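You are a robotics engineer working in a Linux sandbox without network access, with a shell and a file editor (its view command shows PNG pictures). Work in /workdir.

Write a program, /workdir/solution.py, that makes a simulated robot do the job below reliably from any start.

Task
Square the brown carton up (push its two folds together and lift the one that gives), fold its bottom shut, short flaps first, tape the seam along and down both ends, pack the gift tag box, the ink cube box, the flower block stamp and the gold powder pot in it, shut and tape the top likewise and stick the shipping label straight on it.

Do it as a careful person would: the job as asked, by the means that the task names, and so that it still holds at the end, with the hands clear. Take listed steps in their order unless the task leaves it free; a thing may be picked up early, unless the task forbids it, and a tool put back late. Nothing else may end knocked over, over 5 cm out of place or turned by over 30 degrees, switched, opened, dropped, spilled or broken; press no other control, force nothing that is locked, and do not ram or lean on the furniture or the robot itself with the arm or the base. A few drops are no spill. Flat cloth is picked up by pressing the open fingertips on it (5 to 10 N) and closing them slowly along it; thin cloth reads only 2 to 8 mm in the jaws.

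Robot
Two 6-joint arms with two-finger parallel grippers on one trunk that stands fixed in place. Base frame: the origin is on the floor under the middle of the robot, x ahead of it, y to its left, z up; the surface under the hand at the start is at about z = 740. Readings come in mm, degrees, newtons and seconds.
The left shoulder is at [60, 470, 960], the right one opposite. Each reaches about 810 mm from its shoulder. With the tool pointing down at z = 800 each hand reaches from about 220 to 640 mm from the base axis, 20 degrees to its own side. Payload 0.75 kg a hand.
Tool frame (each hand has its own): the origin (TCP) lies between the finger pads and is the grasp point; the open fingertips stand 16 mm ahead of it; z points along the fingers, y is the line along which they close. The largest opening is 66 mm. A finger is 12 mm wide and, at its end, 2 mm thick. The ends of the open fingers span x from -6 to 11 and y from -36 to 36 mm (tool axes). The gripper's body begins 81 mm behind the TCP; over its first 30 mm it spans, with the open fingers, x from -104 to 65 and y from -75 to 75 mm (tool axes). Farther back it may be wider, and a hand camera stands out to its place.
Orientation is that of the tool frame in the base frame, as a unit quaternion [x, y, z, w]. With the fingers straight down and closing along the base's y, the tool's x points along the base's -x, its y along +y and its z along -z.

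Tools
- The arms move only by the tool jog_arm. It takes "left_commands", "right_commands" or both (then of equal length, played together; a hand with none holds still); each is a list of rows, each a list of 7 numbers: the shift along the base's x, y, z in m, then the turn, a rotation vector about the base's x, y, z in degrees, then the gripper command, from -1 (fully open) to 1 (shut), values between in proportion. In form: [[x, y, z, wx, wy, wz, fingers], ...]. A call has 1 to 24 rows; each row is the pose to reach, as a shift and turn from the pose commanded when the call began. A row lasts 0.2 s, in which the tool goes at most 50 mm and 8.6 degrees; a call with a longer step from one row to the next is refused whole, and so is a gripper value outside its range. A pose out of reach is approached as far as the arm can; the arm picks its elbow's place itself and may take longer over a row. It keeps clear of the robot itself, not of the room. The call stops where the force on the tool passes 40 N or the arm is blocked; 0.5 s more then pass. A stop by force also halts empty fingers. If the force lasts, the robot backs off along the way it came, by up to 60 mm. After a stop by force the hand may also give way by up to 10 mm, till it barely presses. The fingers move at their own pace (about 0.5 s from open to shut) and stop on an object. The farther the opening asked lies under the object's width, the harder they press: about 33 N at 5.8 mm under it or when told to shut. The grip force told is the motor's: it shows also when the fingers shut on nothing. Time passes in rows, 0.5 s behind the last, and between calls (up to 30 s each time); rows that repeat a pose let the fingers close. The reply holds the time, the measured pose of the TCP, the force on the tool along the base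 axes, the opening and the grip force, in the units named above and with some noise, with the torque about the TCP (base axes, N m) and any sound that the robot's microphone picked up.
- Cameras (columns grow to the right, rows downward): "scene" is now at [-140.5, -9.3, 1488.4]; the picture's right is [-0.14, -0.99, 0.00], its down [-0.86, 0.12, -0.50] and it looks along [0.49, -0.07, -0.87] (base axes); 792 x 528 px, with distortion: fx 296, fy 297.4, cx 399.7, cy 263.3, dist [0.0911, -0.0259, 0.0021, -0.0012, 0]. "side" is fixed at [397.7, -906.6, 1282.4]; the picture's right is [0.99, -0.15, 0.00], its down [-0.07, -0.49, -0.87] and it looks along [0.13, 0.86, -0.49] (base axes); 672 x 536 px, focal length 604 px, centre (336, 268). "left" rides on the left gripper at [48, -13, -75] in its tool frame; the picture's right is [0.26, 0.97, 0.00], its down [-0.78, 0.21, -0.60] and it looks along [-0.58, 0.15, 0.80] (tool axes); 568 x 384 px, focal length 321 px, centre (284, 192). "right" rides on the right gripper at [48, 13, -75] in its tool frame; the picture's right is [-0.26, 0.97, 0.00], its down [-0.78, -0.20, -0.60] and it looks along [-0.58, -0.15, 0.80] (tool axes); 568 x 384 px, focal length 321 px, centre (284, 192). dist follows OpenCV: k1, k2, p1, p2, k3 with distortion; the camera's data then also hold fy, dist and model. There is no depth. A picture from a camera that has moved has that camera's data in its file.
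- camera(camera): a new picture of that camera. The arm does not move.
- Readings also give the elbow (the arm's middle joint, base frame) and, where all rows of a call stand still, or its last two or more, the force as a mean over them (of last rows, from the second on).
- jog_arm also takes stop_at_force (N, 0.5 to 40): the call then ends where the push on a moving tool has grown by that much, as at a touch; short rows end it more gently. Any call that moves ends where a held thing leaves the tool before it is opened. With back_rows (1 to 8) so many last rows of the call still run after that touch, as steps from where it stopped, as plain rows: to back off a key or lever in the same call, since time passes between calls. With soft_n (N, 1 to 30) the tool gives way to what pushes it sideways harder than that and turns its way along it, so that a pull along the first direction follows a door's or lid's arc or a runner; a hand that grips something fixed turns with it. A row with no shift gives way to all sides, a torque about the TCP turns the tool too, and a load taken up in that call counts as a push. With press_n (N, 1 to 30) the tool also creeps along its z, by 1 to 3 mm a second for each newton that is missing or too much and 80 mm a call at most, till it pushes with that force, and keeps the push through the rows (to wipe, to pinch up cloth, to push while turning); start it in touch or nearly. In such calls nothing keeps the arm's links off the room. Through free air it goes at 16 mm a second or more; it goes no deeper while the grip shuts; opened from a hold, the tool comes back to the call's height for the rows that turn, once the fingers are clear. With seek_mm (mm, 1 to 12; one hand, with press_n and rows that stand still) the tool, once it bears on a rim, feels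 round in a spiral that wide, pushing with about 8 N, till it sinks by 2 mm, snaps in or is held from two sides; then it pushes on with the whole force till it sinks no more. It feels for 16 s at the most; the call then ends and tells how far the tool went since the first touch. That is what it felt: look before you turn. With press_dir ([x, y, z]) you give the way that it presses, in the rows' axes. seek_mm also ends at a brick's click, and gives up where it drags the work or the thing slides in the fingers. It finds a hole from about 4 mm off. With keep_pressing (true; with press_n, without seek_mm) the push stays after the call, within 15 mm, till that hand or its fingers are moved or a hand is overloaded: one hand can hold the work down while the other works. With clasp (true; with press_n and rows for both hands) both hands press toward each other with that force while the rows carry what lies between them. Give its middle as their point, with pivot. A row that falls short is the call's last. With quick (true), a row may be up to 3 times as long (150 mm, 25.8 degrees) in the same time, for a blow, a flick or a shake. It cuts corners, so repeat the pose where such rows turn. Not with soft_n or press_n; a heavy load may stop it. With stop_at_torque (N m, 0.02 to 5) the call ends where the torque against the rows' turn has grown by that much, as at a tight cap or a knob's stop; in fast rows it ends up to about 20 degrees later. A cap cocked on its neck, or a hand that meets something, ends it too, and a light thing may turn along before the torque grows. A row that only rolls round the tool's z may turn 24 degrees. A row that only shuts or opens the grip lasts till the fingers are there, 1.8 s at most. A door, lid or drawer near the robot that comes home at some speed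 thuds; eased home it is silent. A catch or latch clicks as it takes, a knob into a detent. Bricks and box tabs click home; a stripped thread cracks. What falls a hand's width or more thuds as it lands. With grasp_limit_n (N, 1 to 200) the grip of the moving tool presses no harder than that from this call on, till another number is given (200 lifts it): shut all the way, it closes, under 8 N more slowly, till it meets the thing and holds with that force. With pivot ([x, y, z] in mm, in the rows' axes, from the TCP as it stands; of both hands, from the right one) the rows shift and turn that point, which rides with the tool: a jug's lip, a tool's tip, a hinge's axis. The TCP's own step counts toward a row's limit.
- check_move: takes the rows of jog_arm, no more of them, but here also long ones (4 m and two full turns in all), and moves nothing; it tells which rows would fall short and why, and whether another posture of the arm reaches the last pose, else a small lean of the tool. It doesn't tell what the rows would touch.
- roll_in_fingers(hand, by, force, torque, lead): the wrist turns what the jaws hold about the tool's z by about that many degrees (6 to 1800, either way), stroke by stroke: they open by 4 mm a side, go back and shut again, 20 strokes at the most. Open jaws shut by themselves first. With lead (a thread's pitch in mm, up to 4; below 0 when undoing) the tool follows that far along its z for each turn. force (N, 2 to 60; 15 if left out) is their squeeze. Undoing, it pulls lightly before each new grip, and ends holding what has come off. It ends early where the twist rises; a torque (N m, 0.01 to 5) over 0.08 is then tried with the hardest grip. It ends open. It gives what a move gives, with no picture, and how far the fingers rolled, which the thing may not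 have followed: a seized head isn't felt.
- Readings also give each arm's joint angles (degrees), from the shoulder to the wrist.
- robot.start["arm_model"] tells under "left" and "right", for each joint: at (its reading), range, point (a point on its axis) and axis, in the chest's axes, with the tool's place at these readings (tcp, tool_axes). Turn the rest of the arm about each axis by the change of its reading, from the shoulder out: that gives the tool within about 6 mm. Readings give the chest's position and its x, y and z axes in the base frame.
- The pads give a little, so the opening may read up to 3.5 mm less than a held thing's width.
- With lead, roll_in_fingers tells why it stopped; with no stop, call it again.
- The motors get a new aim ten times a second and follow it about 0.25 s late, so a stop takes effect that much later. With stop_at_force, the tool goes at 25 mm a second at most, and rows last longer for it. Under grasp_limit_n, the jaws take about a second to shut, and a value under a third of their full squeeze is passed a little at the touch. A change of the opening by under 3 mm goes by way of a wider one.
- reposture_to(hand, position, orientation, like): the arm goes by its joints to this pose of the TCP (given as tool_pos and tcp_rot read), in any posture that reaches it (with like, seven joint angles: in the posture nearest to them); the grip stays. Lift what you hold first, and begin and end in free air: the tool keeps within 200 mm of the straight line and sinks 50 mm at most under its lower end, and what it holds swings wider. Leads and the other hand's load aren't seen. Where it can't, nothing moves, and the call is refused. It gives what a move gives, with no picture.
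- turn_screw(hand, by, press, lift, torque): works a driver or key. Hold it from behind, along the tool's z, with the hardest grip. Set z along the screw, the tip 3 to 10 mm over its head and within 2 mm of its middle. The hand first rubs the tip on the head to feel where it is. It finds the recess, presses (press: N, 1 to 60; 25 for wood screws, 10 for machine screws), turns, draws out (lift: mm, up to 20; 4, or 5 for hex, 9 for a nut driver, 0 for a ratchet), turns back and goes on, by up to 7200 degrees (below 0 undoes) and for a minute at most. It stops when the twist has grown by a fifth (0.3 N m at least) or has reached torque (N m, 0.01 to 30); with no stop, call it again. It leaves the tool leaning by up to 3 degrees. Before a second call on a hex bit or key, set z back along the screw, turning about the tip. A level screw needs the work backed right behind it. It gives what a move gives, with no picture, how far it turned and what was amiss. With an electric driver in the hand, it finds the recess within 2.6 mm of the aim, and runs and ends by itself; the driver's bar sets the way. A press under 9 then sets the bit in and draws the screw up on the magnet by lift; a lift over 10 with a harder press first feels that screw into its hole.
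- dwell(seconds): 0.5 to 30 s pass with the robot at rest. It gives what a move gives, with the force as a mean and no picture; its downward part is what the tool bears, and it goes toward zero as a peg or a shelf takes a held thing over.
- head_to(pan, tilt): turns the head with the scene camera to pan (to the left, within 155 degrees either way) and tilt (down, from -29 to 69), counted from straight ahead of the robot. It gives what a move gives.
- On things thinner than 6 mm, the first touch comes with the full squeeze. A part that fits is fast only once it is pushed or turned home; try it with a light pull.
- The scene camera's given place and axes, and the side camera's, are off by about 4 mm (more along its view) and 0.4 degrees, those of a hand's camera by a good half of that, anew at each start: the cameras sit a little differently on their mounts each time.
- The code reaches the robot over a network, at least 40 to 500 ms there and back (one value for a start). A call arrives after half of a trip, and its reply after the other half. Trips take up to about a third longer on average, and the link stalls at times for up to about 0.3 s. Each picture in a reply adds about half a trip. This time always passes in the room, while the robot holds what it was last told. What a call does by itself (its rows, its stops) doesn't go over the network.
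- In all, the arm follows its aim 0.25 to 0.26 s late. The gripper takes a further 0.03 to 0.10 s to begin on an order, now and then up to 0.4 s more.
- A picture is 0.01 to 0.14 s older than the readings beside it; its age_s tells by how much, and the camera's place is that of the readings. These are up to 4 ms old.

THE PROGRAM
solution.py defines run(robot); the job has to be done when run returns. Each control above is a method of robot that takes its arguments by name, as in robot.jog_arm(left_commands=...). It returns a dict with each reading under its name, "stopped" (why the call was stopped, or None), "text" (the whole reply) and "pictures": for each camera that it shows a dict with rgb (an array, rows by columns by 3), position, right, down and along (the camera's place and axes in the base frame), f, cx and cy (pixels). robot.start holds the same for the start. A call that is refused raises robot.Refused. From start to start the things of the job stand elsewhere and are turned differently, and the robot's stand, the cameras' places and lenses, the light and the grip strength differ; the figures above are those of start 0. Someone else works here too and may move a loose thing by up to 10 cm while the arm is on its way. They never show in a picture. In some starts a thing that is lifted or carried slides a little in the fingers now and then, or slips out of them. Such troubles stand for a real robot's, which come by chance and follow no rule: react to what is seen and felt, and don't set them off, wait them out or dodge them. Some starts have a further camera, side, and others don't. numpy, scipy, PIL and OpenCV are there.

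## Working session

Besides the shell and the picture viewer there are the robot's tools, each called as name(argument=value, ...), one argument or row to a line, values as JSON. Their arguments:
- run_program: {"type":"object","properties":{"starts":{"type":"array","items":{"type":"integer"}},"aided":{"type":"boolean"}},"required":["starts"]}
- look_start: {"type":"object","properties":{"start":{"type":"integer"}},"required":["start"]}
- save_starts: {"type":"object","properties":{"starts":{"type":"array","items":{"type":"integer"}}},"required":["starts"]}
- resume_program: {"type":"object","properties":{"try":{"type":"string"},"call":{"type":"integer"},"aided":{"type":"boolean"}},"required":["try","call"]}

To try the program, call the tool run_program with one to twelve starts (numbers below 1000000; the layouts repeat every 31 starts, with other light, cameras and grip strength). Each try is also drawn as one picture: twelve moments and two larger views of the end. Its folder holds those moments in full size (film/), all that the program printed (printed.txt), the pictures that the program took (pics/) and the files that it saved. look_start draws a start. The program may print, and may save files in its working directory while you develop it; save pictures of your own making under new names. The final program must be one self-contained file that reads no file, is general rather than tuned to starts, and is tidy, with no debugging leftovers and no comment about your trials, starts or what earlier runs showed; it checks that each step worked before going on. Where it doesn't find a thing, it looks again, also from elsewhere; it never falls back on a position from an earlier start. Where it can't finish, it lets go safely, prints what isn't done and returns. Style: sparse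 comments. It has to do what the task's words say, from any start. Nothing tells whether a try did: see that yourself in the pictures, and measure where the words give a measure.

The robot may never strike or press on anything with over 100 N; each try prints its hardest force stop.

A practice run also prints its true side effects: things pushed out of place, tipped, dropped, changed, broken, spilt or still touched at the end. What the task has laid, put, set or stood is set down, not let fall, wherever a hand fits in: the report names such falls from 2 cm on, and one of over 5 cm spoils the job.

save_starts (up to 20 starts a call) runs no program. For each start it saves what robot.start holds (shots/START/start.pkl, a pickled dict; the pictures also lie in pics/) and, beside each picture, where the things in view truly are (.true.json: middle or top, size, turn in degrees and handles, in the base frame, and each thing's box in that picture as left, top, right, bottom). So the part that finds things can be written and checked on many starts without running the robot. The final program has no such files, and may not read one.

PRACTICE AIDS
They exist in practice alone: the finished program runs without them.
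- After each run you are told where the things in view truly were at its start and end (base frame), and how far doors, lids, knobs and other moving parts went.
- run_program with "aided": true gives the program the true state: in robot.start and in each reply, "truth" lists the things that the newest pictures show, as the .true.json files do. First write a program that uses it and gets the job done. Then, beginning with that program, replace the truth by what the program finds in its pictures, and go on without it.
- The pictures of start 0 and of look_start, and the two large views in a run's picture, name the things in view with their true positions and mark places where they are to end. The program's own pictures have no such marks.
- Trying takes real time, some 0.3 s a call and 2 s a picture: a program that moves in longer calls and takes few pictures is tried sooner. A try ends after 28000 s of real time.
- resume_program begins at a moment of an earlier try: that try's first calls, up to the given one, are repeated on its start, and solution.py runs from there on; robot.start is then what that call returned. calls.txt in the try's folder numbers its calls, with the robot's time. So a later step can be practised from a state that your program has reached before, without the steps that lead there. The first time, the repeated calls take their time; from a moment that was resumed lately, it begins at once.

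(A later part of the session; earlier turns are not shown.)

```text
truly, at the end (base frame, mm): brown carton middle [502.0, 36.0, 787.0], turned -70.0 degrees; gift tag box middle [429.0, 65.0, 762.0], turned 112.0 degrees; brown carton inside top [430.0, 9.0, 748.0], turned -70.0 degrees; ink cube box middle [425.0, -46.0, 760.0], turned 111.0 degrees; flower block stamp middle [485.0, -17.0, 761.0], turned -159.0 degrees; gold powder pot middle [374.0, 33.0, 768.0], turned 37.0 degrees; shipping label middle [403.0, 2.0, 835.0], turned 19.0 degrees; order board middle [374.0, 419.0, 744.0], turned 160.0 degrees; label feeder middle [490.0, -395.0, 777.0], turned -90.0 degrees; teal tape gun middle [459.0, -238.0, 769.0], turned -1.0 degrees; purple napkin middle [670.0, -535.0, 766.0], its own corners [[572.0, -467.0, 747.0], [628.0, -554.0, 793.0], [742.0, -592.0, 769.0], [725.0, -467.0, 754.0]], 29% lying open
truly, parts that move: brown carton back bottom flap turns from 90 (shut) to 0 (open) degrees: 0 at the start, -4.6 to 90.3 on the way, 90 at the end; brown carton right bottom flap turns from 90 (shut) to 0 (open) degrees: -0 at the start, -0.1 to 119.2 on the way, 89.7 at the end; brown carton back wall turns from 90 (shut) to 0 (open) degrees: 178 at the start, 45 to 178 on the way, 90.7 at the end; brown carton front bottom flap turns from 90 (shut) to 0 (open) degrees: 0 at the start, -2.3 to 90.3 on the way, 90 at the end; brown carton left bottom flap turns from 90 (shut) to 0 (open) degrees: 0 at the start, 0 to 120.6 on the way, 89.7 at the end; brown carton back top flap turns from 90 (shut) to 0 (open) degrees: 0 at the start, -98.7 to 90.3 on the way, 90.2 at the end; brown carton right top flap turns from 90 (shut) to 0 (open) degrees: -0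 at the start, -104.4 to 118.2 on the way, 89.9 at the end; brown carton left wall turns from 90 (shut) to 0 (open) degrees: 2 at the start, 2 to 92 on the way, 89.3 at the end

start 240: the program ran to its end; ended at 1245 s after 541 calls; force stops 4, the hardest at 41 N; side effects: none; picture: runs/084_start240/film.png
truly, at the start (base frame, mm): brown carton middle [427.0, 197.0, 742.0], turned -90.0 degrees; gift tag box middle [411.0, 442.0, 763.0], turned -101.0 degrees; brown carton inside top [388.0, 197.0, 818.0], turned -90.0 degrees; ink cube box middle [342.0, 454.0, 761.0], turned -101.0 degrees; flower block stamp middle [484.0, 428.0, 761.0], turned -101.0 degrees; gold powder pot middle [555.0, 415.0, 768.0], turned -101.0 degrees; shipping label middle [363.0, -341.0, 815.0], turned -83.0 degrees; brown carton back bottom flap middle [343.0, 47.0, 751.0], turned to 0.0 degrees (shut 90.0, open 0.0); brown carton right bottom flap middle [347.0, 17.0, 744.0], turned to -0.0 degrees (shut 90.0, open 0.0); brown carton back wall middle [427.0, 47.0, 751.0], turned to 178.0 degrees (shut 90.0, open 0.0); brown carton right wall middle [427.0, 17.0, 744.0], turned to 2.0 degrees (shut 90.0, open 0.0); brown carton front bottom flap middle [344.0, 197.0, 742.0], turned to 0.1 degrees (shut 90.0, open 0.0); order board middle [449.0, 435.0, 744.0], turned -101.0 degrees; brown carton left bottom flap middle [348.0, 227.0, 748.0], turned to 0.0 degrees (shut 90.0, open 0.0); brown carton back top flap middle [511.0, 47.0, 751.0], turned to 0.0 degrees (shut 90.0, open 0.0); teal tape gun middle [416.0, -173.0, 769.0], turned 4.0 degrees
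truly, at the end (base frame, mm): gift tag box middle [440.0, 128.0, 762.0], turned 111.0 degrees; brown carton inside top [443.0, 71.0, 748.0], turned -71.0 degrees; ink cube box middle [439.0, 18.0, 760.0], turned 110.0 degrees; flower block stamp middle [496.0, 46.0, 761.0], turned -161.0 degrees; gold powder pot middle [390.0, 99.0, 768.0], turned 114.0 degrees; shipping label middle [363.0, -341.0, 815.0], turned -83.0 degrees; label feeder middle [389.0, -338.0, 777.0], turned -83.0 degrees; order board middle [449.0, 435.0, 744.0], turned -101.0 degrees; purple napkin middle [620.0, -485.0, 766.0], its own corners [[522.0, -417.0, 747.0], [578.0, -504.0, 793.0], [692.0, -542.0, 769.0], [675.0, -417.0, 754.0]], 29% lying open; teal napkin middle [622.0, 604.0, 764.0], its own corners [[545.0, 673.0, 744.0], [537.0, 550.0, 769.0], [699.0, 547.0, 753.0], [710.0, 673.0, 773.0]], 31% lying open
truly, parts that move: brown carton back bottom flap turns from 90 (shut) to 0 (open) degrees: 0 at the start, -2.1 to 90.3 on the way, 90 at the end; brown carton right bottom flap turns from 90 (shut) to 0 (open) degrees: -0 at the start, -0.1 to 120.1 on the way, 89.7 at the end; brown carton back wall turns from 90 (shut) to 0 (open) degrees: 178 at the start, 45 to 178 on the way, 90.6 at the end; brown carton right wall turns from 90 (shut) to 0 (open) degrees: 2 at the start, 2 to 135 on the way, 89.4 at the end; brown carton front bottom flap turns from 90 (shut) to 0 (open) degrees: 0.1 at the start, -0.7 to 90.3 on the way, 90 at the end; brown carton left bottom flap turns from 90 (shut) to 0 (open) degrees: 0 at the start, 0 to 119.3 on the way, 89.7 at the end; brown carton back top flap turns from 90 (shut) to 0 (open) degrees: 0 at the start, -101.2 to 90.3 on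 the way, 90.1 at the end; brown carton left wall turns from 90 (shut) to 0 (open) degrees: 2 at the start, 2 to 135 on the way, 89.4 at the end
Trying again to peel the label off, because a move was stopped: stopped in row 2 (right hand): the force on the tool passed its limit at 41 N (the readings are from after the stop); the commanded pose is now the measured one
Trying again to peel the label off, because a move was stopped: stopped in row 2 (right hand): the force on the tool passed its limit at 40 N (the readings are from after the stop); the commanded pose is now the measured one
Trying again to peel the label off, because a move was stopped: stopped in row 2 (right hand): the force on the tool passed its limit at 41 N (the readings are from after the stop); the commanded pose is now the measured one
Not done, because a move was stopped: stopped in row 2 (right hand): the force on the tool passed its limit at 40 N (the readings are from after the stop); the commanded pose is now the measured one: peel the label off, stick it on

start 241: the program ran to its end; ended at 1156 s after 515 calls; force stops 0; side effects: none; picture: runs/084_start241/film.png
truly, at the start (base frame, mm): brown carton middle [476.0, 99.0, 742.0], turned -102.0 degrees; gift tag box middle [454.0, 339.0, 763.0], turned -85.0 degrees; brown carton inside top [437.0, 107.0, 818.0], turned -102.0 degrees; ink cube box middle [384.0, 332.0, 761.0], turned -85.0 degrees; flower block stamp middle [528.0, 346.0, 761.0], turned -85.0 degrees; gold powder pot middle [600.0, 352.0, 768.0], turned -85.0 degrees; shipping label middle [458.0, -474.0, 815.0], turned -89.0 degrees; brown carton back bottom flap middle [363.0, -31.0, 751.0], turned to 0.0 degrees (shut 90.0, open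 0.0); brown carton right bottom flap middle [361.0, -61.0, 744.0], turned to -0.0 degrees (shut 90.0, open 0.0); order board middle [492.0, 342.0, 744.0], turned -85.0 degrees; brown carton left bottom flap middle [403.0, 145.0, 748.0], turned to 0.0 degrees (shut 90.0, open 0.0); brown carton back wall middle [446.0, -48.0, 751.0], turned to 178.0 degrees (shut 90.0, open 0.0); brown carton right wall middle [439.0, -77.0, 744.0], turned to 2.0 degrees (shut 90.0, open 0.0); brown carton front bottom flap middle [393.0, 116.0, 742.0], turned to 0.0 degrees (shut 90.0, open 0.0); brown carton left wall middle [482.0, 129.0, 748.0], turned to 2.0 degrees (shut 90.0, open 0.0); brown carton back top flap middle [528.0, -64.0, 751.0], turned to 0.0 degrees (shut 90.0, open 0.0)
truly, at the end (base frame, mm): brown carton middle [500.0, 30.0, 787.0], turned -71.0 degrees; gift tag box middle [428.0, 62.0, 762.0], turned -71.0 degrees; brown carton inside top [428.0, 6.0, 748.0], turned -71.0 degrees; ink cube box middle [425.0, -49.0, 760.0], turned -71.0 degrees; flower block stamp middle [481.0, -21.0, 761.0], turned 19.0 degrees; gold powder pot middle [368.0, 30.0, 768.0], turned 120.0 degrees; shipping label middle [399.0, 1.0, 835.0], turned 18.0 degrees; label feeder middle [484.0, -473.0, 777.0], turned -89.0 degrees; order board middle [492.0, 342.0, 744.0], turned -85.0 degrees; teal tape gun middle [485.0, -276.0, 769.0], turned 9.0 degrees
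truly, parts that move: brown carton back bottom flap turns from 90 (shut) to 0 (open) degrees: 0 at the start, -1.8 to 90.3 on the way, 90 at the end; brown carton right bottom flap turns from 90 (shut) to 0 (open) degrees: -0 at the start, -0.4 to 119.9 on the way, 89.7 at the end; brown carton left bottom flap turns from 90 (shut) to 0 (open) degrees: 0 at the start, 0 to 118.9 on the way, 89.7 at the end; brown carton back wall turns from 90 (shut) to 0 (open) degrees: 178 at the start, 45 to 178 on the way, 90.5 at the end; brown carton right wall turns from 90 (shut) to 0 (open) degrees: 2 at the start, 2 to 135 on the way, 89.5 at the end; brown carton front bottom flap turns from 90 (shut) to 0 (open) degrees: 0 at the start, -0.8 to 90.3 on the way, 90 at the end; brown carton left wall turns from 90 (shut) to 0 (open) degrees: 2 at the start, 2 to 92 on the way, 89.5 at the end; brown carton back top flap turns from 90 (shut) to 0 (open) degrees: 0 at the start, -97.7 to 90.3 on the way, 90.2 at the end

start 242: the program ran to its end; ended at 1306 s after 543 calls; force stops 0; side effects: none; picture: runs/084_start242/film.png
truly, at the start (base frame, mm): brown carton middle [386.0, 119.0, 742.0], turned -25.0 degrees; gift tag box middle [545.0, 420.0, 763.0], turned -82.0 degrees; brown carton inside top [369.0, 83.0, 818.0], turned -25.0 degrees; ink cube box middle [475.0, 410.0, 761.0], turned -82.0 degrees; flower block stamp middle [618.0, 431.0, 761.0], turned -82.0 degrees; gold powder pot middle [689.0, 441.0, 768.0], turned -82.0 degrees; shipping label middle [421.0, -349.0, 815.0], turned -80.0 degrees; brown carton left bottom flap middle [324.0, 60.0, 748.0], turned to 0.0 degrees (shut 90.0, open 0.0); brown carton front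 bottom flap middle [350.0, 43.0, 742.0], turned to 0.0 degrees (shut 90.0, open 0.0); brown carton left wall middle [359.0, 132.0, 748.0], turned to 2.0 degrees (shut 90.0, open 0.0); brown carton back bottom flap middle [485.0, -21.0, 751.0], turned to 0.0 degrees (shut 90.0, open 0.0); order board middle [582.0, 426.0, 744.0], turned -82.0 degrees; brown carton left top flap middle [393.0, 204.0, 748.0], turned to 0.0 degrees (shut 90.0, open 0.0); brown carton right bottom flap middle [514.0, -30.0, 744.0], turned to -0.0 degrees (shut 90.0, open 0.0); brown carton front top flap middle [422.0, 195.0, 742.0], turned to 0.0 degrees (shut 90.0, open 0.0); brown carton back wall middle [521.0, 55.0, 751.0], turned to 178.0 degrees (shut 90.0, open 0.0)
truly, at the end (base frame, mm): brown carton middle [464.0, 22.0, 787.0], turned -79.0 degrees; gift tag box middle [396.0, 64.0, 762.0], turned -78.0 degrees; brown carton inside top [389.0, 7.0, 748.0], turned -79.0 degrees; ink cube box middle [377.0, -47.0, 760.0], turned -80.0 degrees; flower block stamp middle [438.0, -25.0, 761.0], turned 11.0 degrees; gold powder pot middle [336.0, 44.0, 768.0], turned 110.0 degrees; shipping label middle [362.0, 2.0, 835.0], turned 11.0 degrees; label feeder middle [447.0, -345.0, 777.0], turned -80.0 degrees; order board middle [582.0, 426.0, 744.0], turned -82.0 degrees
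truly, parts that move: brown carton left bottom flap turns from 90 (shut) to 0 (open) degrees: 0 at the start, -0.3 to 118.8 on the way, 89.7 at the end; brown carton front bottom flap turns from 90 (shut) to 0 (open) degrees: 0 at the start, -1.5 to 90.3 on the way, 90 at the end; brown carton left wall turns from 90 (shut) to 0 (open) degrees: 2 at the start, 2 to 135 on the way, 89.6 at the end; brown carton back bottom flap turns from 90 (shut) to 0 (open) degrees: 0 at the start, -6.7 to 90.3 on the way, 90 at the end; brown carton left top flap turns from 90 (shut) to 0 (open) degrees: 0 at the start, -103.9 to 115.2 on the way, 89.9 at the end; brown carton right bottom flap turns from 90 (shut) to 0 (open) degrees: -0 at the start, -0.3 to 121.9 on the way, 89.7 at the end; brown carton front top flap turns from 90 (shut) to 0 (open) degrees: 0 at the start, -94.7 to 90.3 on the way, 90.2 at the end; brown carton back wall turns from 90 (shut) to 0 (open) degrees: 178 at the start, 45 to 178 on the way, 90.4 at the end

start 243: the program ran to its end; ended at 1239 s after 552 calls; force stops 0; side effects: none; picture: runs/084_start243/film.png
truly, at the start (base frame, mm): gift tag box middle [361.0, 436.0, 763.0], turned -160.0 degrees; brown carton inside top [301.0, 10.0, 818.0], turned -16.0 degrees; ink cube box middle [337.0, 502.0, 761.0], turned -160.0 degrees; flower block stamp middle [387.0, 367.0, 761.0], turned -160.0 degrees; gold powder pot middle [412.0, 299.0, 768.0], turned -160.0 degrees; shipping label middle [404.0, -452.0, 815.0], turned -111.0 degrees; brown carton left bottom flap middle [261.0, -20.0, 748.0], turned to 0.0 degrees (shut 90.0, open 0.0); brown carton front bottom flap middle [289.0, -32.0, 742.0],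 turned to 0.0 degrees (shut 90.0, open 0.0); brown carton left wall middle [283.0, 57.0, 748.0], turned to 2.0 degrees (shut 90.0, open 0.0); brown carton left top flap middle [305.0, 133.0, 748.0], turned to 0.0 degrees (shut 90.0, open 0.0); brown carton back bottom flap middle [433.0, -73.0, 751.0], turned to 0.0 degrees (shut 90.0, open 0.0); brown carton front top flap middle [335.0, 129.0, 742.0], turned to 0.0 degrees (shut 90.0, open 0.0); brown carton back wall middle [456.0, 7.0, 751.0], turned to 178.0 degrees (shut 90.0, open 0.0); brown carton right bottom flap middle [463.0, -78.0, 744.0], turned to -0.0 degrees (shut 90.0, open 0.0); brown carton back top flap middle [479.0, 88.0, 751.0], turned to 0.0 degrees (shut 90.0, open 0.0); order board middle [375.0, 401.0, 744.0], turned -160.0 degrees
truly, at the end (base frame, mm): brown carton middle [487.0, 23.0, 787.0], turned -80.0 degrees; gift tag box middle [419.0, 71.0, 762.0], turned 101.0 degrees; brown carton inside top [411.0, 10.0, 748.0], turned -80.0 degrees; ink cube box middle [398.0, -42.0, 760.0], turned 101.0 degrees; flower block stamp middle [459.0, -21.0, 761.0], turned 10.0 degrees; gold powder pot middle [360.0, 46.0, 768.0], turned 59.0 degrees; shipping label middle [382.0, 6.0, 835.0], turned 7.0 degrees; label feeder middle [429.0, -461.0, 777.0], turned -111.0 degrees; order board middle [374.0, 401.0, 744.0], turned -160.0 degrees; teal tape gun middle [425.0, -269.0, 769.0], turned -10.0 degrees; teal napkin middle [622.0, 504.0, 764.0], its own corners [[545.0, 573.0, 744.0], [537.0, 450.0, 769.0], [699.0, 447.0, 753.0], [710.0, 573.0, 773.0]], 31% lying open; purple napkin middle [620.0, -585.0, 766.0], its own corners [[522.0, -517.0, 747.0], [578.0, -604.0, 793.0], [692.0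, -642.0, 769.0], [675.0, -517.0, 754.0]], 29% lying open
truly, parts that move: brown carton left bottom flap turns from 90 (shut) to 0 (open) degrees: 0 at the start, 0 to 120.6 on the way, 89.7 at the end; brown carton front bottom flap turns from 90 (shut) to 0 (open) degrees: 0 at the start, -1.5 to 90.3 on the way, 90 at the end; brown carton left wall turns from 90 (shut) to 0 (open) degrees: 2 at the start, 2 to 135 on the way, 89.6 at the end; brown carton left top flap turns from 90 (shut) to 0 (open) degrees: 0 at the start, -104 to 111.7 on the way, 89.9 at the end; brown carton back bottom flap turns from 90 (shut) to 0 (open) degrees: 0 at the start, -2.2 to 90.3 on the way, 90 at the end; brown carton front top flap turns from 90 (shut) to 0 (open) degrees: 0 at the start, -91.9 to 90.3 on the way, 90.2 at the end; brown carton back wall turns from 90 (shut) to 0 (open) degrees: 178 at the start, 45 to 178 on the way, 90.4 at the end; brown carton right bottom flap turns from 90 (shut) to 0 (open) degrees: -0 at the start, -0.2 to 121.7 on the way, 89.7 at the end
Trying again to put the gun back, because there is no room to pull the carton
Trying again to put the gun back, because there is no room to pull the carton
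Trying again to put the gun back, because there is no room to pull the carton
Not done, because there is no room to pull the carton: put the gun back

start 244: the program ran to its end; ended at 1135 s after 514 calls; force stops 0; side effects: none; picture: runs/084_start244/film.png
truly, at the start (base frame, mm): brown carton middle [448.0, 225.0, 742.0], turned -81.0 degrees; gift tag box middle [568.0, 454.0, 763.0], turned 93.0 degrees; brown carton inside top [408.0, 219.0, 818.0], turned -81.0 degrees; ink cube box middle [638.0, 457.0, 761.0], turned 93.0 degrees; flower block stamp middle [494.0, 450.0, 761.0], turned 93.0 degrees; gold powder pot middle [422.0, 447.0, 768.0], turned 93.0 degrees; shipping label middle [454.0, -289.0, 815.0], turned -106.0 degrees; brown carton back bottom flap middle [388.0, 64.0, 751.0], turned to 0.0 degrees (shut 90.0, open 0.0); brown carton right bottom flap middle [396.0, 35.0, 744.0], turned to -0.0 degrees (shut 90.0, open 0.0); brown carton back wall middle [471.0, 77.0, 751.0], turned to 178.0 degrees (shut 90.0, open 0.0); brown carton right wall middle [475.0, 47.0, 744.0], turned to 2.0 degrees (shut 90.0, open 0.0); order board middle [530.0, 452.0, 744.0], turned 93.0 degrees; brown carton front bottom flap middle [365.0, 212.0, 742.0], turned to 0.0 degrees (shut 90.0, open 0.0); teal tape gun middle [475.0, -126.0, 769.0], turned 6.0 degrees; brown carton left bottom flap middle [364.0, 242.0, 748.0], turned to 0.0 degrees (shut 90.0, open 0.0); brown carton left wall middle [443.0, 254.0, 748.0], turned to 2.0 degrees (shut 90.0, open 0.0)
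truly, at the end (base frame, mm): gift tag box middle [417.0, 104.0, 762.0], turned 101.0 degrees; brown carton inside top [410.0, 47.0, 748.0], turned -79.0 degrees; ink cube box middle [397.0, -7.0, 760.0], turned 101.0 degrees; flower block stamp middle [458.0, 17.0, 761.0], turned -170.0 degrees; gold powder pot middle [358.0, 82.0, 768.0], turned -70.0 degrees; shipping label middle [380.0, 36.0, 835.0], turned 12.0 degrees; order board middle [530.0, 452.0, 744.0], turned 93.0 degrees; label feeder middle [479.0, -296.0, 777.0], turned -106.0 degrees
truly, parts that move: brown carton back bottom flap turns from 90 (shut) to 0 (open) degrees: 0 at the start, -4.2 to 90.3 on the way, 90 at the end; brown carton right bottom flap turns from 90 (shut) to 0 (open) degrees: -0 at the start, -0.1 to 122 on the way, 89.7 at the end; brown carton back wall turns from 90 (shut) to 0 (open) degrees: 178 at the start, 45 to 178 on the way, 90.5 at the end; brown carton right wall turns from 90 (shut) to 0 (open) degrees: 2 at the start, 2 to 135 on the way, 89.5 at the end; brown carton front bottom flap turns from 90 (shut) to 0 (open) degrees: 0 at the start, -1.7 to 90.3 on the way, 90 at the end; brown carton left bottom flap turns from 90 (shut) to 0 (open) degrees: 0 at the start, 0 to 118.4 on the way, 89.7 at the end; brown carton left wall turns from 90 (shut) to 0 (open) degrees: 2 at the start, 2 to 135 on the way, 89.5 at the end; brown carton left top flap turns from 90 (shut) to 0 (open) degrees: 0 at the start, -104.7 to 114 on the way, 89.9 at the end

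start 245: the program ran to its end; ended at 1158 s after 505 calls; force stops 0; side effects: none; picture: runs/084_start245/film.png
truly, at the start (base frame, mm): brown carton middle [443.0, 176.0, 742.0], turned -101.0 degrees; gift tag box middle [384.0, 516.0, 763.0], turned -168.0 degrees; brown carton inside top [404.0, 184.0, 818.0], turned -101.0 degrees; ink cube box middle [369.0, 585.0, 761.0], turned -168.0 degrees; flower block stamp middle [399.0, 444.0, 761.0], turned -168.0 degrees; gold powder pot middle [414.0, 374.0, 768.0], turned -168.0 degrees; shipping label middle [464.0, -345.0, 815.0], turned -90.0 degrees; order board middle [392.0, 479.0, 744.0], turned -168.0 degrees; brown carton back bottom flap middle [332.0, 45.0, 751.0], turned to 0.0 degrees (shut 90.0, open 0.0); brown carton right bottom flap middle [330.0, 15.0, 744.0], turned to -0.0 degrees (shut 90.0, open 0.0); brown carton back wall middle [414.0, 29.0, 751.0], turned to 178.0 degrees (shut 90.0, open 0.0); brown carton back top flap middle [496.0, 13.0, 751.0], turned to 0.0 degrees (shut 90.0, open 0.0); brown carton front bottom flap middle [361.0, 193.0, 742.0], turned to 0.0 degrees (shut 90.0, open 0.0); brown carton left bottom flap middle [370.0, 221.0, 748.0], turned to 0.0 degrees (shut 90.0, open 0.0); teal tape gun middle [450.0, -189.0, 769.0], turned 0.0 degrees; brown carton left wall middle [449.0, 206.0, 748.0], turned to 2.0 degrees (shut 90.0, open 0.0)
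truly, at the end (base frame, mm): gift tag box middle [414.0, 68.0, 762.0], turned 101.0 degrees; brown carton inside top [408.0, 6.0, 748.0], turned -79.0 degrees; ink cube box middle [398.0, -46.0, 760.0], turned 102.0 degrees; flower block stamp middle [457.0, -25.0, 761.0], turned -172.0 degrees; gold powder pot middle [358.0, 44.0, 768.0], turned 35.0 degrees; shipping label middle [374.0, 4.0, 835.0], turned 12.0 degrees; order board middle [392.0, 479.0, 744.0], turned -168.0 degrees; label feeder middle [490.0, -345.0, 777.0], turned -90.0 degrees
truly, parts that move: brown carton back bottom flap turns from 90 (shut) to 0 (open) degrees: 0 at the start, -4.3 to 90.3 on the way, 90 at the end; brown carton right bottom flap turns from 90 (shut) to 0 (open) degrees: -0 at the start, -0.1 to 120.1 on the way, 89.7 at the end; brown carton back wall turns from 90 (shut) to 0 (open) degrees: 178 at the start, 45 to 178 on the way, 90.5 at the end; brown carton back top flap turns from 90 (shut) to 0 (open) degrees: 0 at the start, -99.7 to 90.3 on the way, 90.2 at the end; brown carton front bottom flap turns from 90 (shut) to 0 (open) degrees: 0 at the start, -0.1 to 90.3 on the way, 90 at the end; brown carton left bottom flap turns from 90 (shut) to 0 (open) degrees: 0 at the start, 0 to 122.4 on the way, 89.7 at the end; brown carton left wall turns from 90 (shut) to 0 (open) degrees: 2 at the start, 2 to 135 on the way, 89.5 at the end; brown carton left top flap turns from 90 (shut) to 0 (open) degrees: 0 at the start, -104.7 to 115.9 on the way, 89.9 at the end

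start 246: the program ran to its end; ended at 1067 s after 468 calls; force stops 0; side effects: none; picture: runs/084_start246/film.png
truly, at the start (base frame, mm): brown carton middle [487.0, 61.0, 742.0], turned -85.0 degrees; gift tag box middle [421.0, 387.0, 763.0], turned 159.0 degrees; brown carton inside top [448.0, 58.0, 818.0], turned -85.0 degrees; ink cube box middle [446.0, 452.0, 761.0], turned 159.0 degrees; flower block stamp middle [395.0, 317.0, 761.0], turned 159.0 degrees; gold powder pot middle [370.0, 250.0, 768.0], turned 159.0 degrees; shipping label middle [516.0, -464.0, 815.0], turned -113.0 degrees; brown carton back bottom flap middle [416.0, -95.0, 751.0], turned to 0.0 degrees (shut 90.0, open 0.0); brown carton front bottom flap middle [404.0, 54.0, 742.0], turned to 0.0 degrees (shut 90.0, open 0.0); brown carton left bottom flap middle [405.0, 85.0, 748.0], turned to 0.0 degrees (shut 90.0, open 0.0); brown carton right bottom flap middle [422.0, -125.0, 744.0], turned to -0.0 degrees (shut 90.0, open 0.0); order board middle [408.0, 351.0, 744.0], turned 159.0 degrees; brown carton back wall middle [499.0, -88.0, 751.0], turned to 178.0 degrees (shut 90.0, open 0.0); brown carton left wall middle [485.0, 91.0, 748.0], turned to 2.0 degrees (shut 90.0, open 0.0); brown carton right wall middle [502.0, -119.0, 744.0], turned to 2.0 degrees (shut 90.0, open 0.0); brown carton back top flap middle [583.0, -82.0, 751.0], turned to 0.0 degrees (shut 90.0, open 0.0)
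truly, at the end (base frame, mm): brown carton middle [498.0, 31.0, 787.0], turned -71.0 degrees; gift tag box middle [422.0, 66.0, 762.0], turned 110.0 degrees; brown carton inside top [425.0, 5.0, 748.0], turned -71.0 degrees; ink cube box middle [422.0, -48.0, 760.0], turned 111.0 degrees; flower block stamp middle [481.0, -21.0, 761.0], turned -162.0 degrees; gold powder pot middle [367.0, 30.0, 768.0], turned 32.0 degrees; shipping label middle [396.0, -6.0, 835.0], turned 18.0 degrees; label feeder middle [540.0, -475.0, 777.0], turned -113.0 degrees; order board middle [408.0, 351.0, 744.0], turned 159.0 degrees; teal tape gun middle [537.0, -291.0, 769.0], turned 0.0 degrees
truly, parts that move: brown carton back bottom flap turns from 90 (shut) to 0 (open) degrees: 0 at the start, -4.4 to 90.3 on the way, 90 at the end; brown carton front bottom flap turns from 90 (shut) to 0 (open) degrees: 0 at the start, -2.2 to 90.3 on the way, 90 at the end; brown carton left bottom flap turns from 90 (shut) to 0 (open) degrees: 0 at the start, -0.5 to 119.4 on the way, 89.7 at the end; brown carton right bottom flap turns from 90 (shut) to 0 (open) degrees: -0 at the start, -0.2 to 121.4 on the way, 89.7 at the end; brown carton back wall turns from 90 (shut) to 0 (open) degrees: 178 at the start, 45 to 178 on the way, 90.6 at the end; brown carton left wall turns from 90 (shut) to 0 (open) degrees: 2 at the start, 2 to 135 on the way, 89.4 at the end; brown carton right wall turns from 90 (shut) to 0 (open) degrees: 2 at the start, 2 to 135 on the way, 89.4 at the end; brown carton back top flap turns from 90 (shut) to 0 (open) degrees: 0 at the start, -100.3 to 90.3 on the way, 90.2 at the end

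start 247: the program ran to its end; ended at 1196 s after 526 calls; force stops 0; side effects: none; picture: runs/084_start247/film.png
truly, at the start (base frame, mm): gift tag box middle [386.0, 540.0, 763.0], turned 175.0 degrees; brown carton inside top [551.0, 197.0, 818.0], turned 178.0 degrees; ink cube box middle [393.0, 609.0, 761.0], turned 175.0 degrees; flower block stamp middle [380.0, 466.0, 761.0], turned 175.0 degrees; gold powder pot middle [373.0, 394.0, 768.0], turned 175.0 degrees; shipping label middle [395.0, -313.0, 815.0], turned -93.0 degrees; brown carton right top flap middle [368.0, 83.0, 744.0], turned to -0.0 degrees (shut 90.0, open 0.0); brown carton back top flap middle [398.0, 78.0, 751.0], turned to 0.0 degrees (shut 90.0, open 0.0); brown carton right wall middle [370.0, 162.0, 744.0], turned to 2.0 degrees (shut 90.0, open 0.0); brown carton back wall middle [400.0, 162.0, 751.0], turned to 178.0 degrees (shut 90.0, open 0.0); order board middle [383.0, 502.0, 744.0], turned 175.0 degrees; teal tape gun middle [446.0, -157.0, 769.0], turned -4.0 degrees; brown carton back bottom flap middle [403.0, 245.0, 751.0], turned to 0.0 degrees (shut 90.0, open 0.0); brown carton front top flap middle [548.0, 74.0, 742.0], turned to 0.0 degrees (shut 90.0, open 0.0); brown carton left top flap middle [578.0, 77.0, 748.0], turned to 0.0 degrees (shut 90.0, open 0.0); brown carton left wall middle [580.0, 157.0, 748.0], turned to 2.0 degrees (shut 90.0, open 0.0)
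truly, at the end (base frame, mm): gift tag box middle [395.0, 86.0, 762.0], turned 101.0 degrees; brown carton inside top [388.0, 28.0, 748.0], turned -80.0 degrees; ink cube box middle [374.0, -26.0, 760.0], turned 101.0 degrees; flower block stamp middle [438.0, -3.0, 761.0], turned -170.0 degrees; gold powder pot middle [336.0, 64.0, 768.0], turned 9.0 degrees; shipping label middle [353.0, 21.0, 835.0], turned 11.0 degrees; order board middle [383.0, 502.0, 744.0], turned 175.0 degrees; label feeder middle [421.0, -314.0, 777.0], turned -93.0 degrees
truly, parts that move: brown carton right top flap turns from 90 (shut) to 0 (open) degrees: -0 at the start, -104.8 to 122.5 on the way, 89.9 at the end; brown carton back top flap turns from 90 (shut) to 0 (open) degrees: 0 at the start, -99.8 to 90.3 on the way, 90.2 at the end; brown carton right wall turns from 90 (shut) to 0 (open) degrees: 2 at the start, 2 to 135 on the way, 89.5 at the end; brown carton back wall turns from 90 (shut) to 0 (open) degrees: 178 at the start, 45 to 178 on the way, 90.5 at the end; brown carton back bottom flap turns from 90 (shut) to 0 (open) degrees: 0 at the start, -2.1 to 90.3 on the way, 90 at the end; brown carton front top flap turns from 90 (shut) to 0 (open) degrees: 0 at the start, -93.6 to 90.3 on the way, 90.2 at the end; brown carton left top flap turns from 90 (shut) to 0 (open) degrees: 0 at the start, -103.8 to 116.2 on the way, 89.9 at the end; brown carton left wall turns from 90 (shut) to 0 (open) degrees: 2 at the start, 2 to 91.9 on the way, 89.5 at the end
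```

```bash
cd /workdir; for s in 236 237 238 239 240 241 242 243 244 245 246 247; do echo "== $s"; cut -c1-200 runs/084_start$s/printed.txt; done; ls runs/084_start240 runs/084_start240/pics | tail -30; tail -50 runs/084_start240/calls.txt | cut -c1-200
```

```text
== 236
== 237
== 238
== 239
== 240
Trying again to peel the label off, because a move was stopped: stopped in row 2 (right hand): the force on the tool passed its limit at 41 N (the readings are from after the stop); the commanded pose
Trying again to peel the label off, because a move was stopped: stopped in row 2 (right hand): the force on the tool passed its limit at 40 N (the readings are from after the stop); the commanded pose
Trying again to peel the label off, because a move was stopped: stopped in row 2 (right hand): the force on the tool passed its limit at 41 N (the readings are from after the stop); the commanded pose
Not done, because a move was stopped: stopped in row 2 (right hand): the force on the tool passed its limit at 40 N (the readings are from after the stop); the commanded pose is now the measured one: 
== 241
== 242
== 243
Trying again to put the gun back, because there is no room to pull the carton
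Trying again to put the gun back, because there is no room to pull the carton
Trying again to put the gun back, because there is no room to pull the carton
Not done, because there is no room to pull the carton: put the gun back
== 244
== 245
== 246
== 247
424_scene.json
424_scene.png
432_scene.json
432_scene.png
434_scene.json
434_scene.png
444_scene.json
444_scene.png
450_scene.json
450_scene.png
451_scene.json
451_scene.png
477_scene.json
477_scene.png
478_scene.json
478_scene.png
483_scene.json
483_scene.png
486_scene.json
486_scene.png
499_scene.json
499_scene.png
505_scene.json
505_scene.png
521_scene.json
521_scene.png
535_scene.json
535_scene.png
549_scene.json
549_scene.png
492 1138.1 s jog_arm
493 1139.5 s jog_arm
494 1142.1 s jog_arm
495 1143.8 s jog_arm
496 1146.2 s jog_arm
497 1147.8 s jog_arm
498 1148.6 s reposture_to
499 1154.0 s jog_arm
500 1158.1 s jog_arm
501 1158.9 s reposture_to
502 1159.0 s camera
503 1165.1 s jog_arm
504 1169.9 s jog_arm
505 1170.9 s jog_arm
506 1171.8 s jog_arm
507 1173.8 s jog_arm
508 1176.4 s jog_arm
509 1178.0 s jog_arm
510 1180.4 s jog_arm
511 1181.8 s jog_arm
512 1182.7 s reposture_to
513 1188.1 s jog_arm
514 1192.1 s jog_arm
515 1192.9 s reposture_to
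516 1193.0 s camera
517 1199.0 s jog_arm
518 1203.8 s jog_arm
519 1204.8 s jog_arm
520 1205.9 s jog_arm
521 1207.3 s jog_arm
522 1209.9 s jog_arm
523 1211.3 s jog_arm
524 1212.1 s reposture_to
525 1213.5 s jog_arm
526 1215.1 s jog_arm
527 1217.6 s jog_arm
528 1223.1 s jog_arm
529 1227.1 s jog_arm
530 1228.0 s reposture_to
531 1229.6 s jog_arm
532 1231.0 s jog_arm
533 1233.6 s jog_arm
534 1235.0 s jog_arm
535 1235.8 s reposture_to
536 1237.2 s jog_arm
537 1238.7 s jog_arm
538 1241.3 s jog_arm
539 1242.7 s jog_arm
540 1243.5 s reposture_to
541 1244.9 s jog_arm
```

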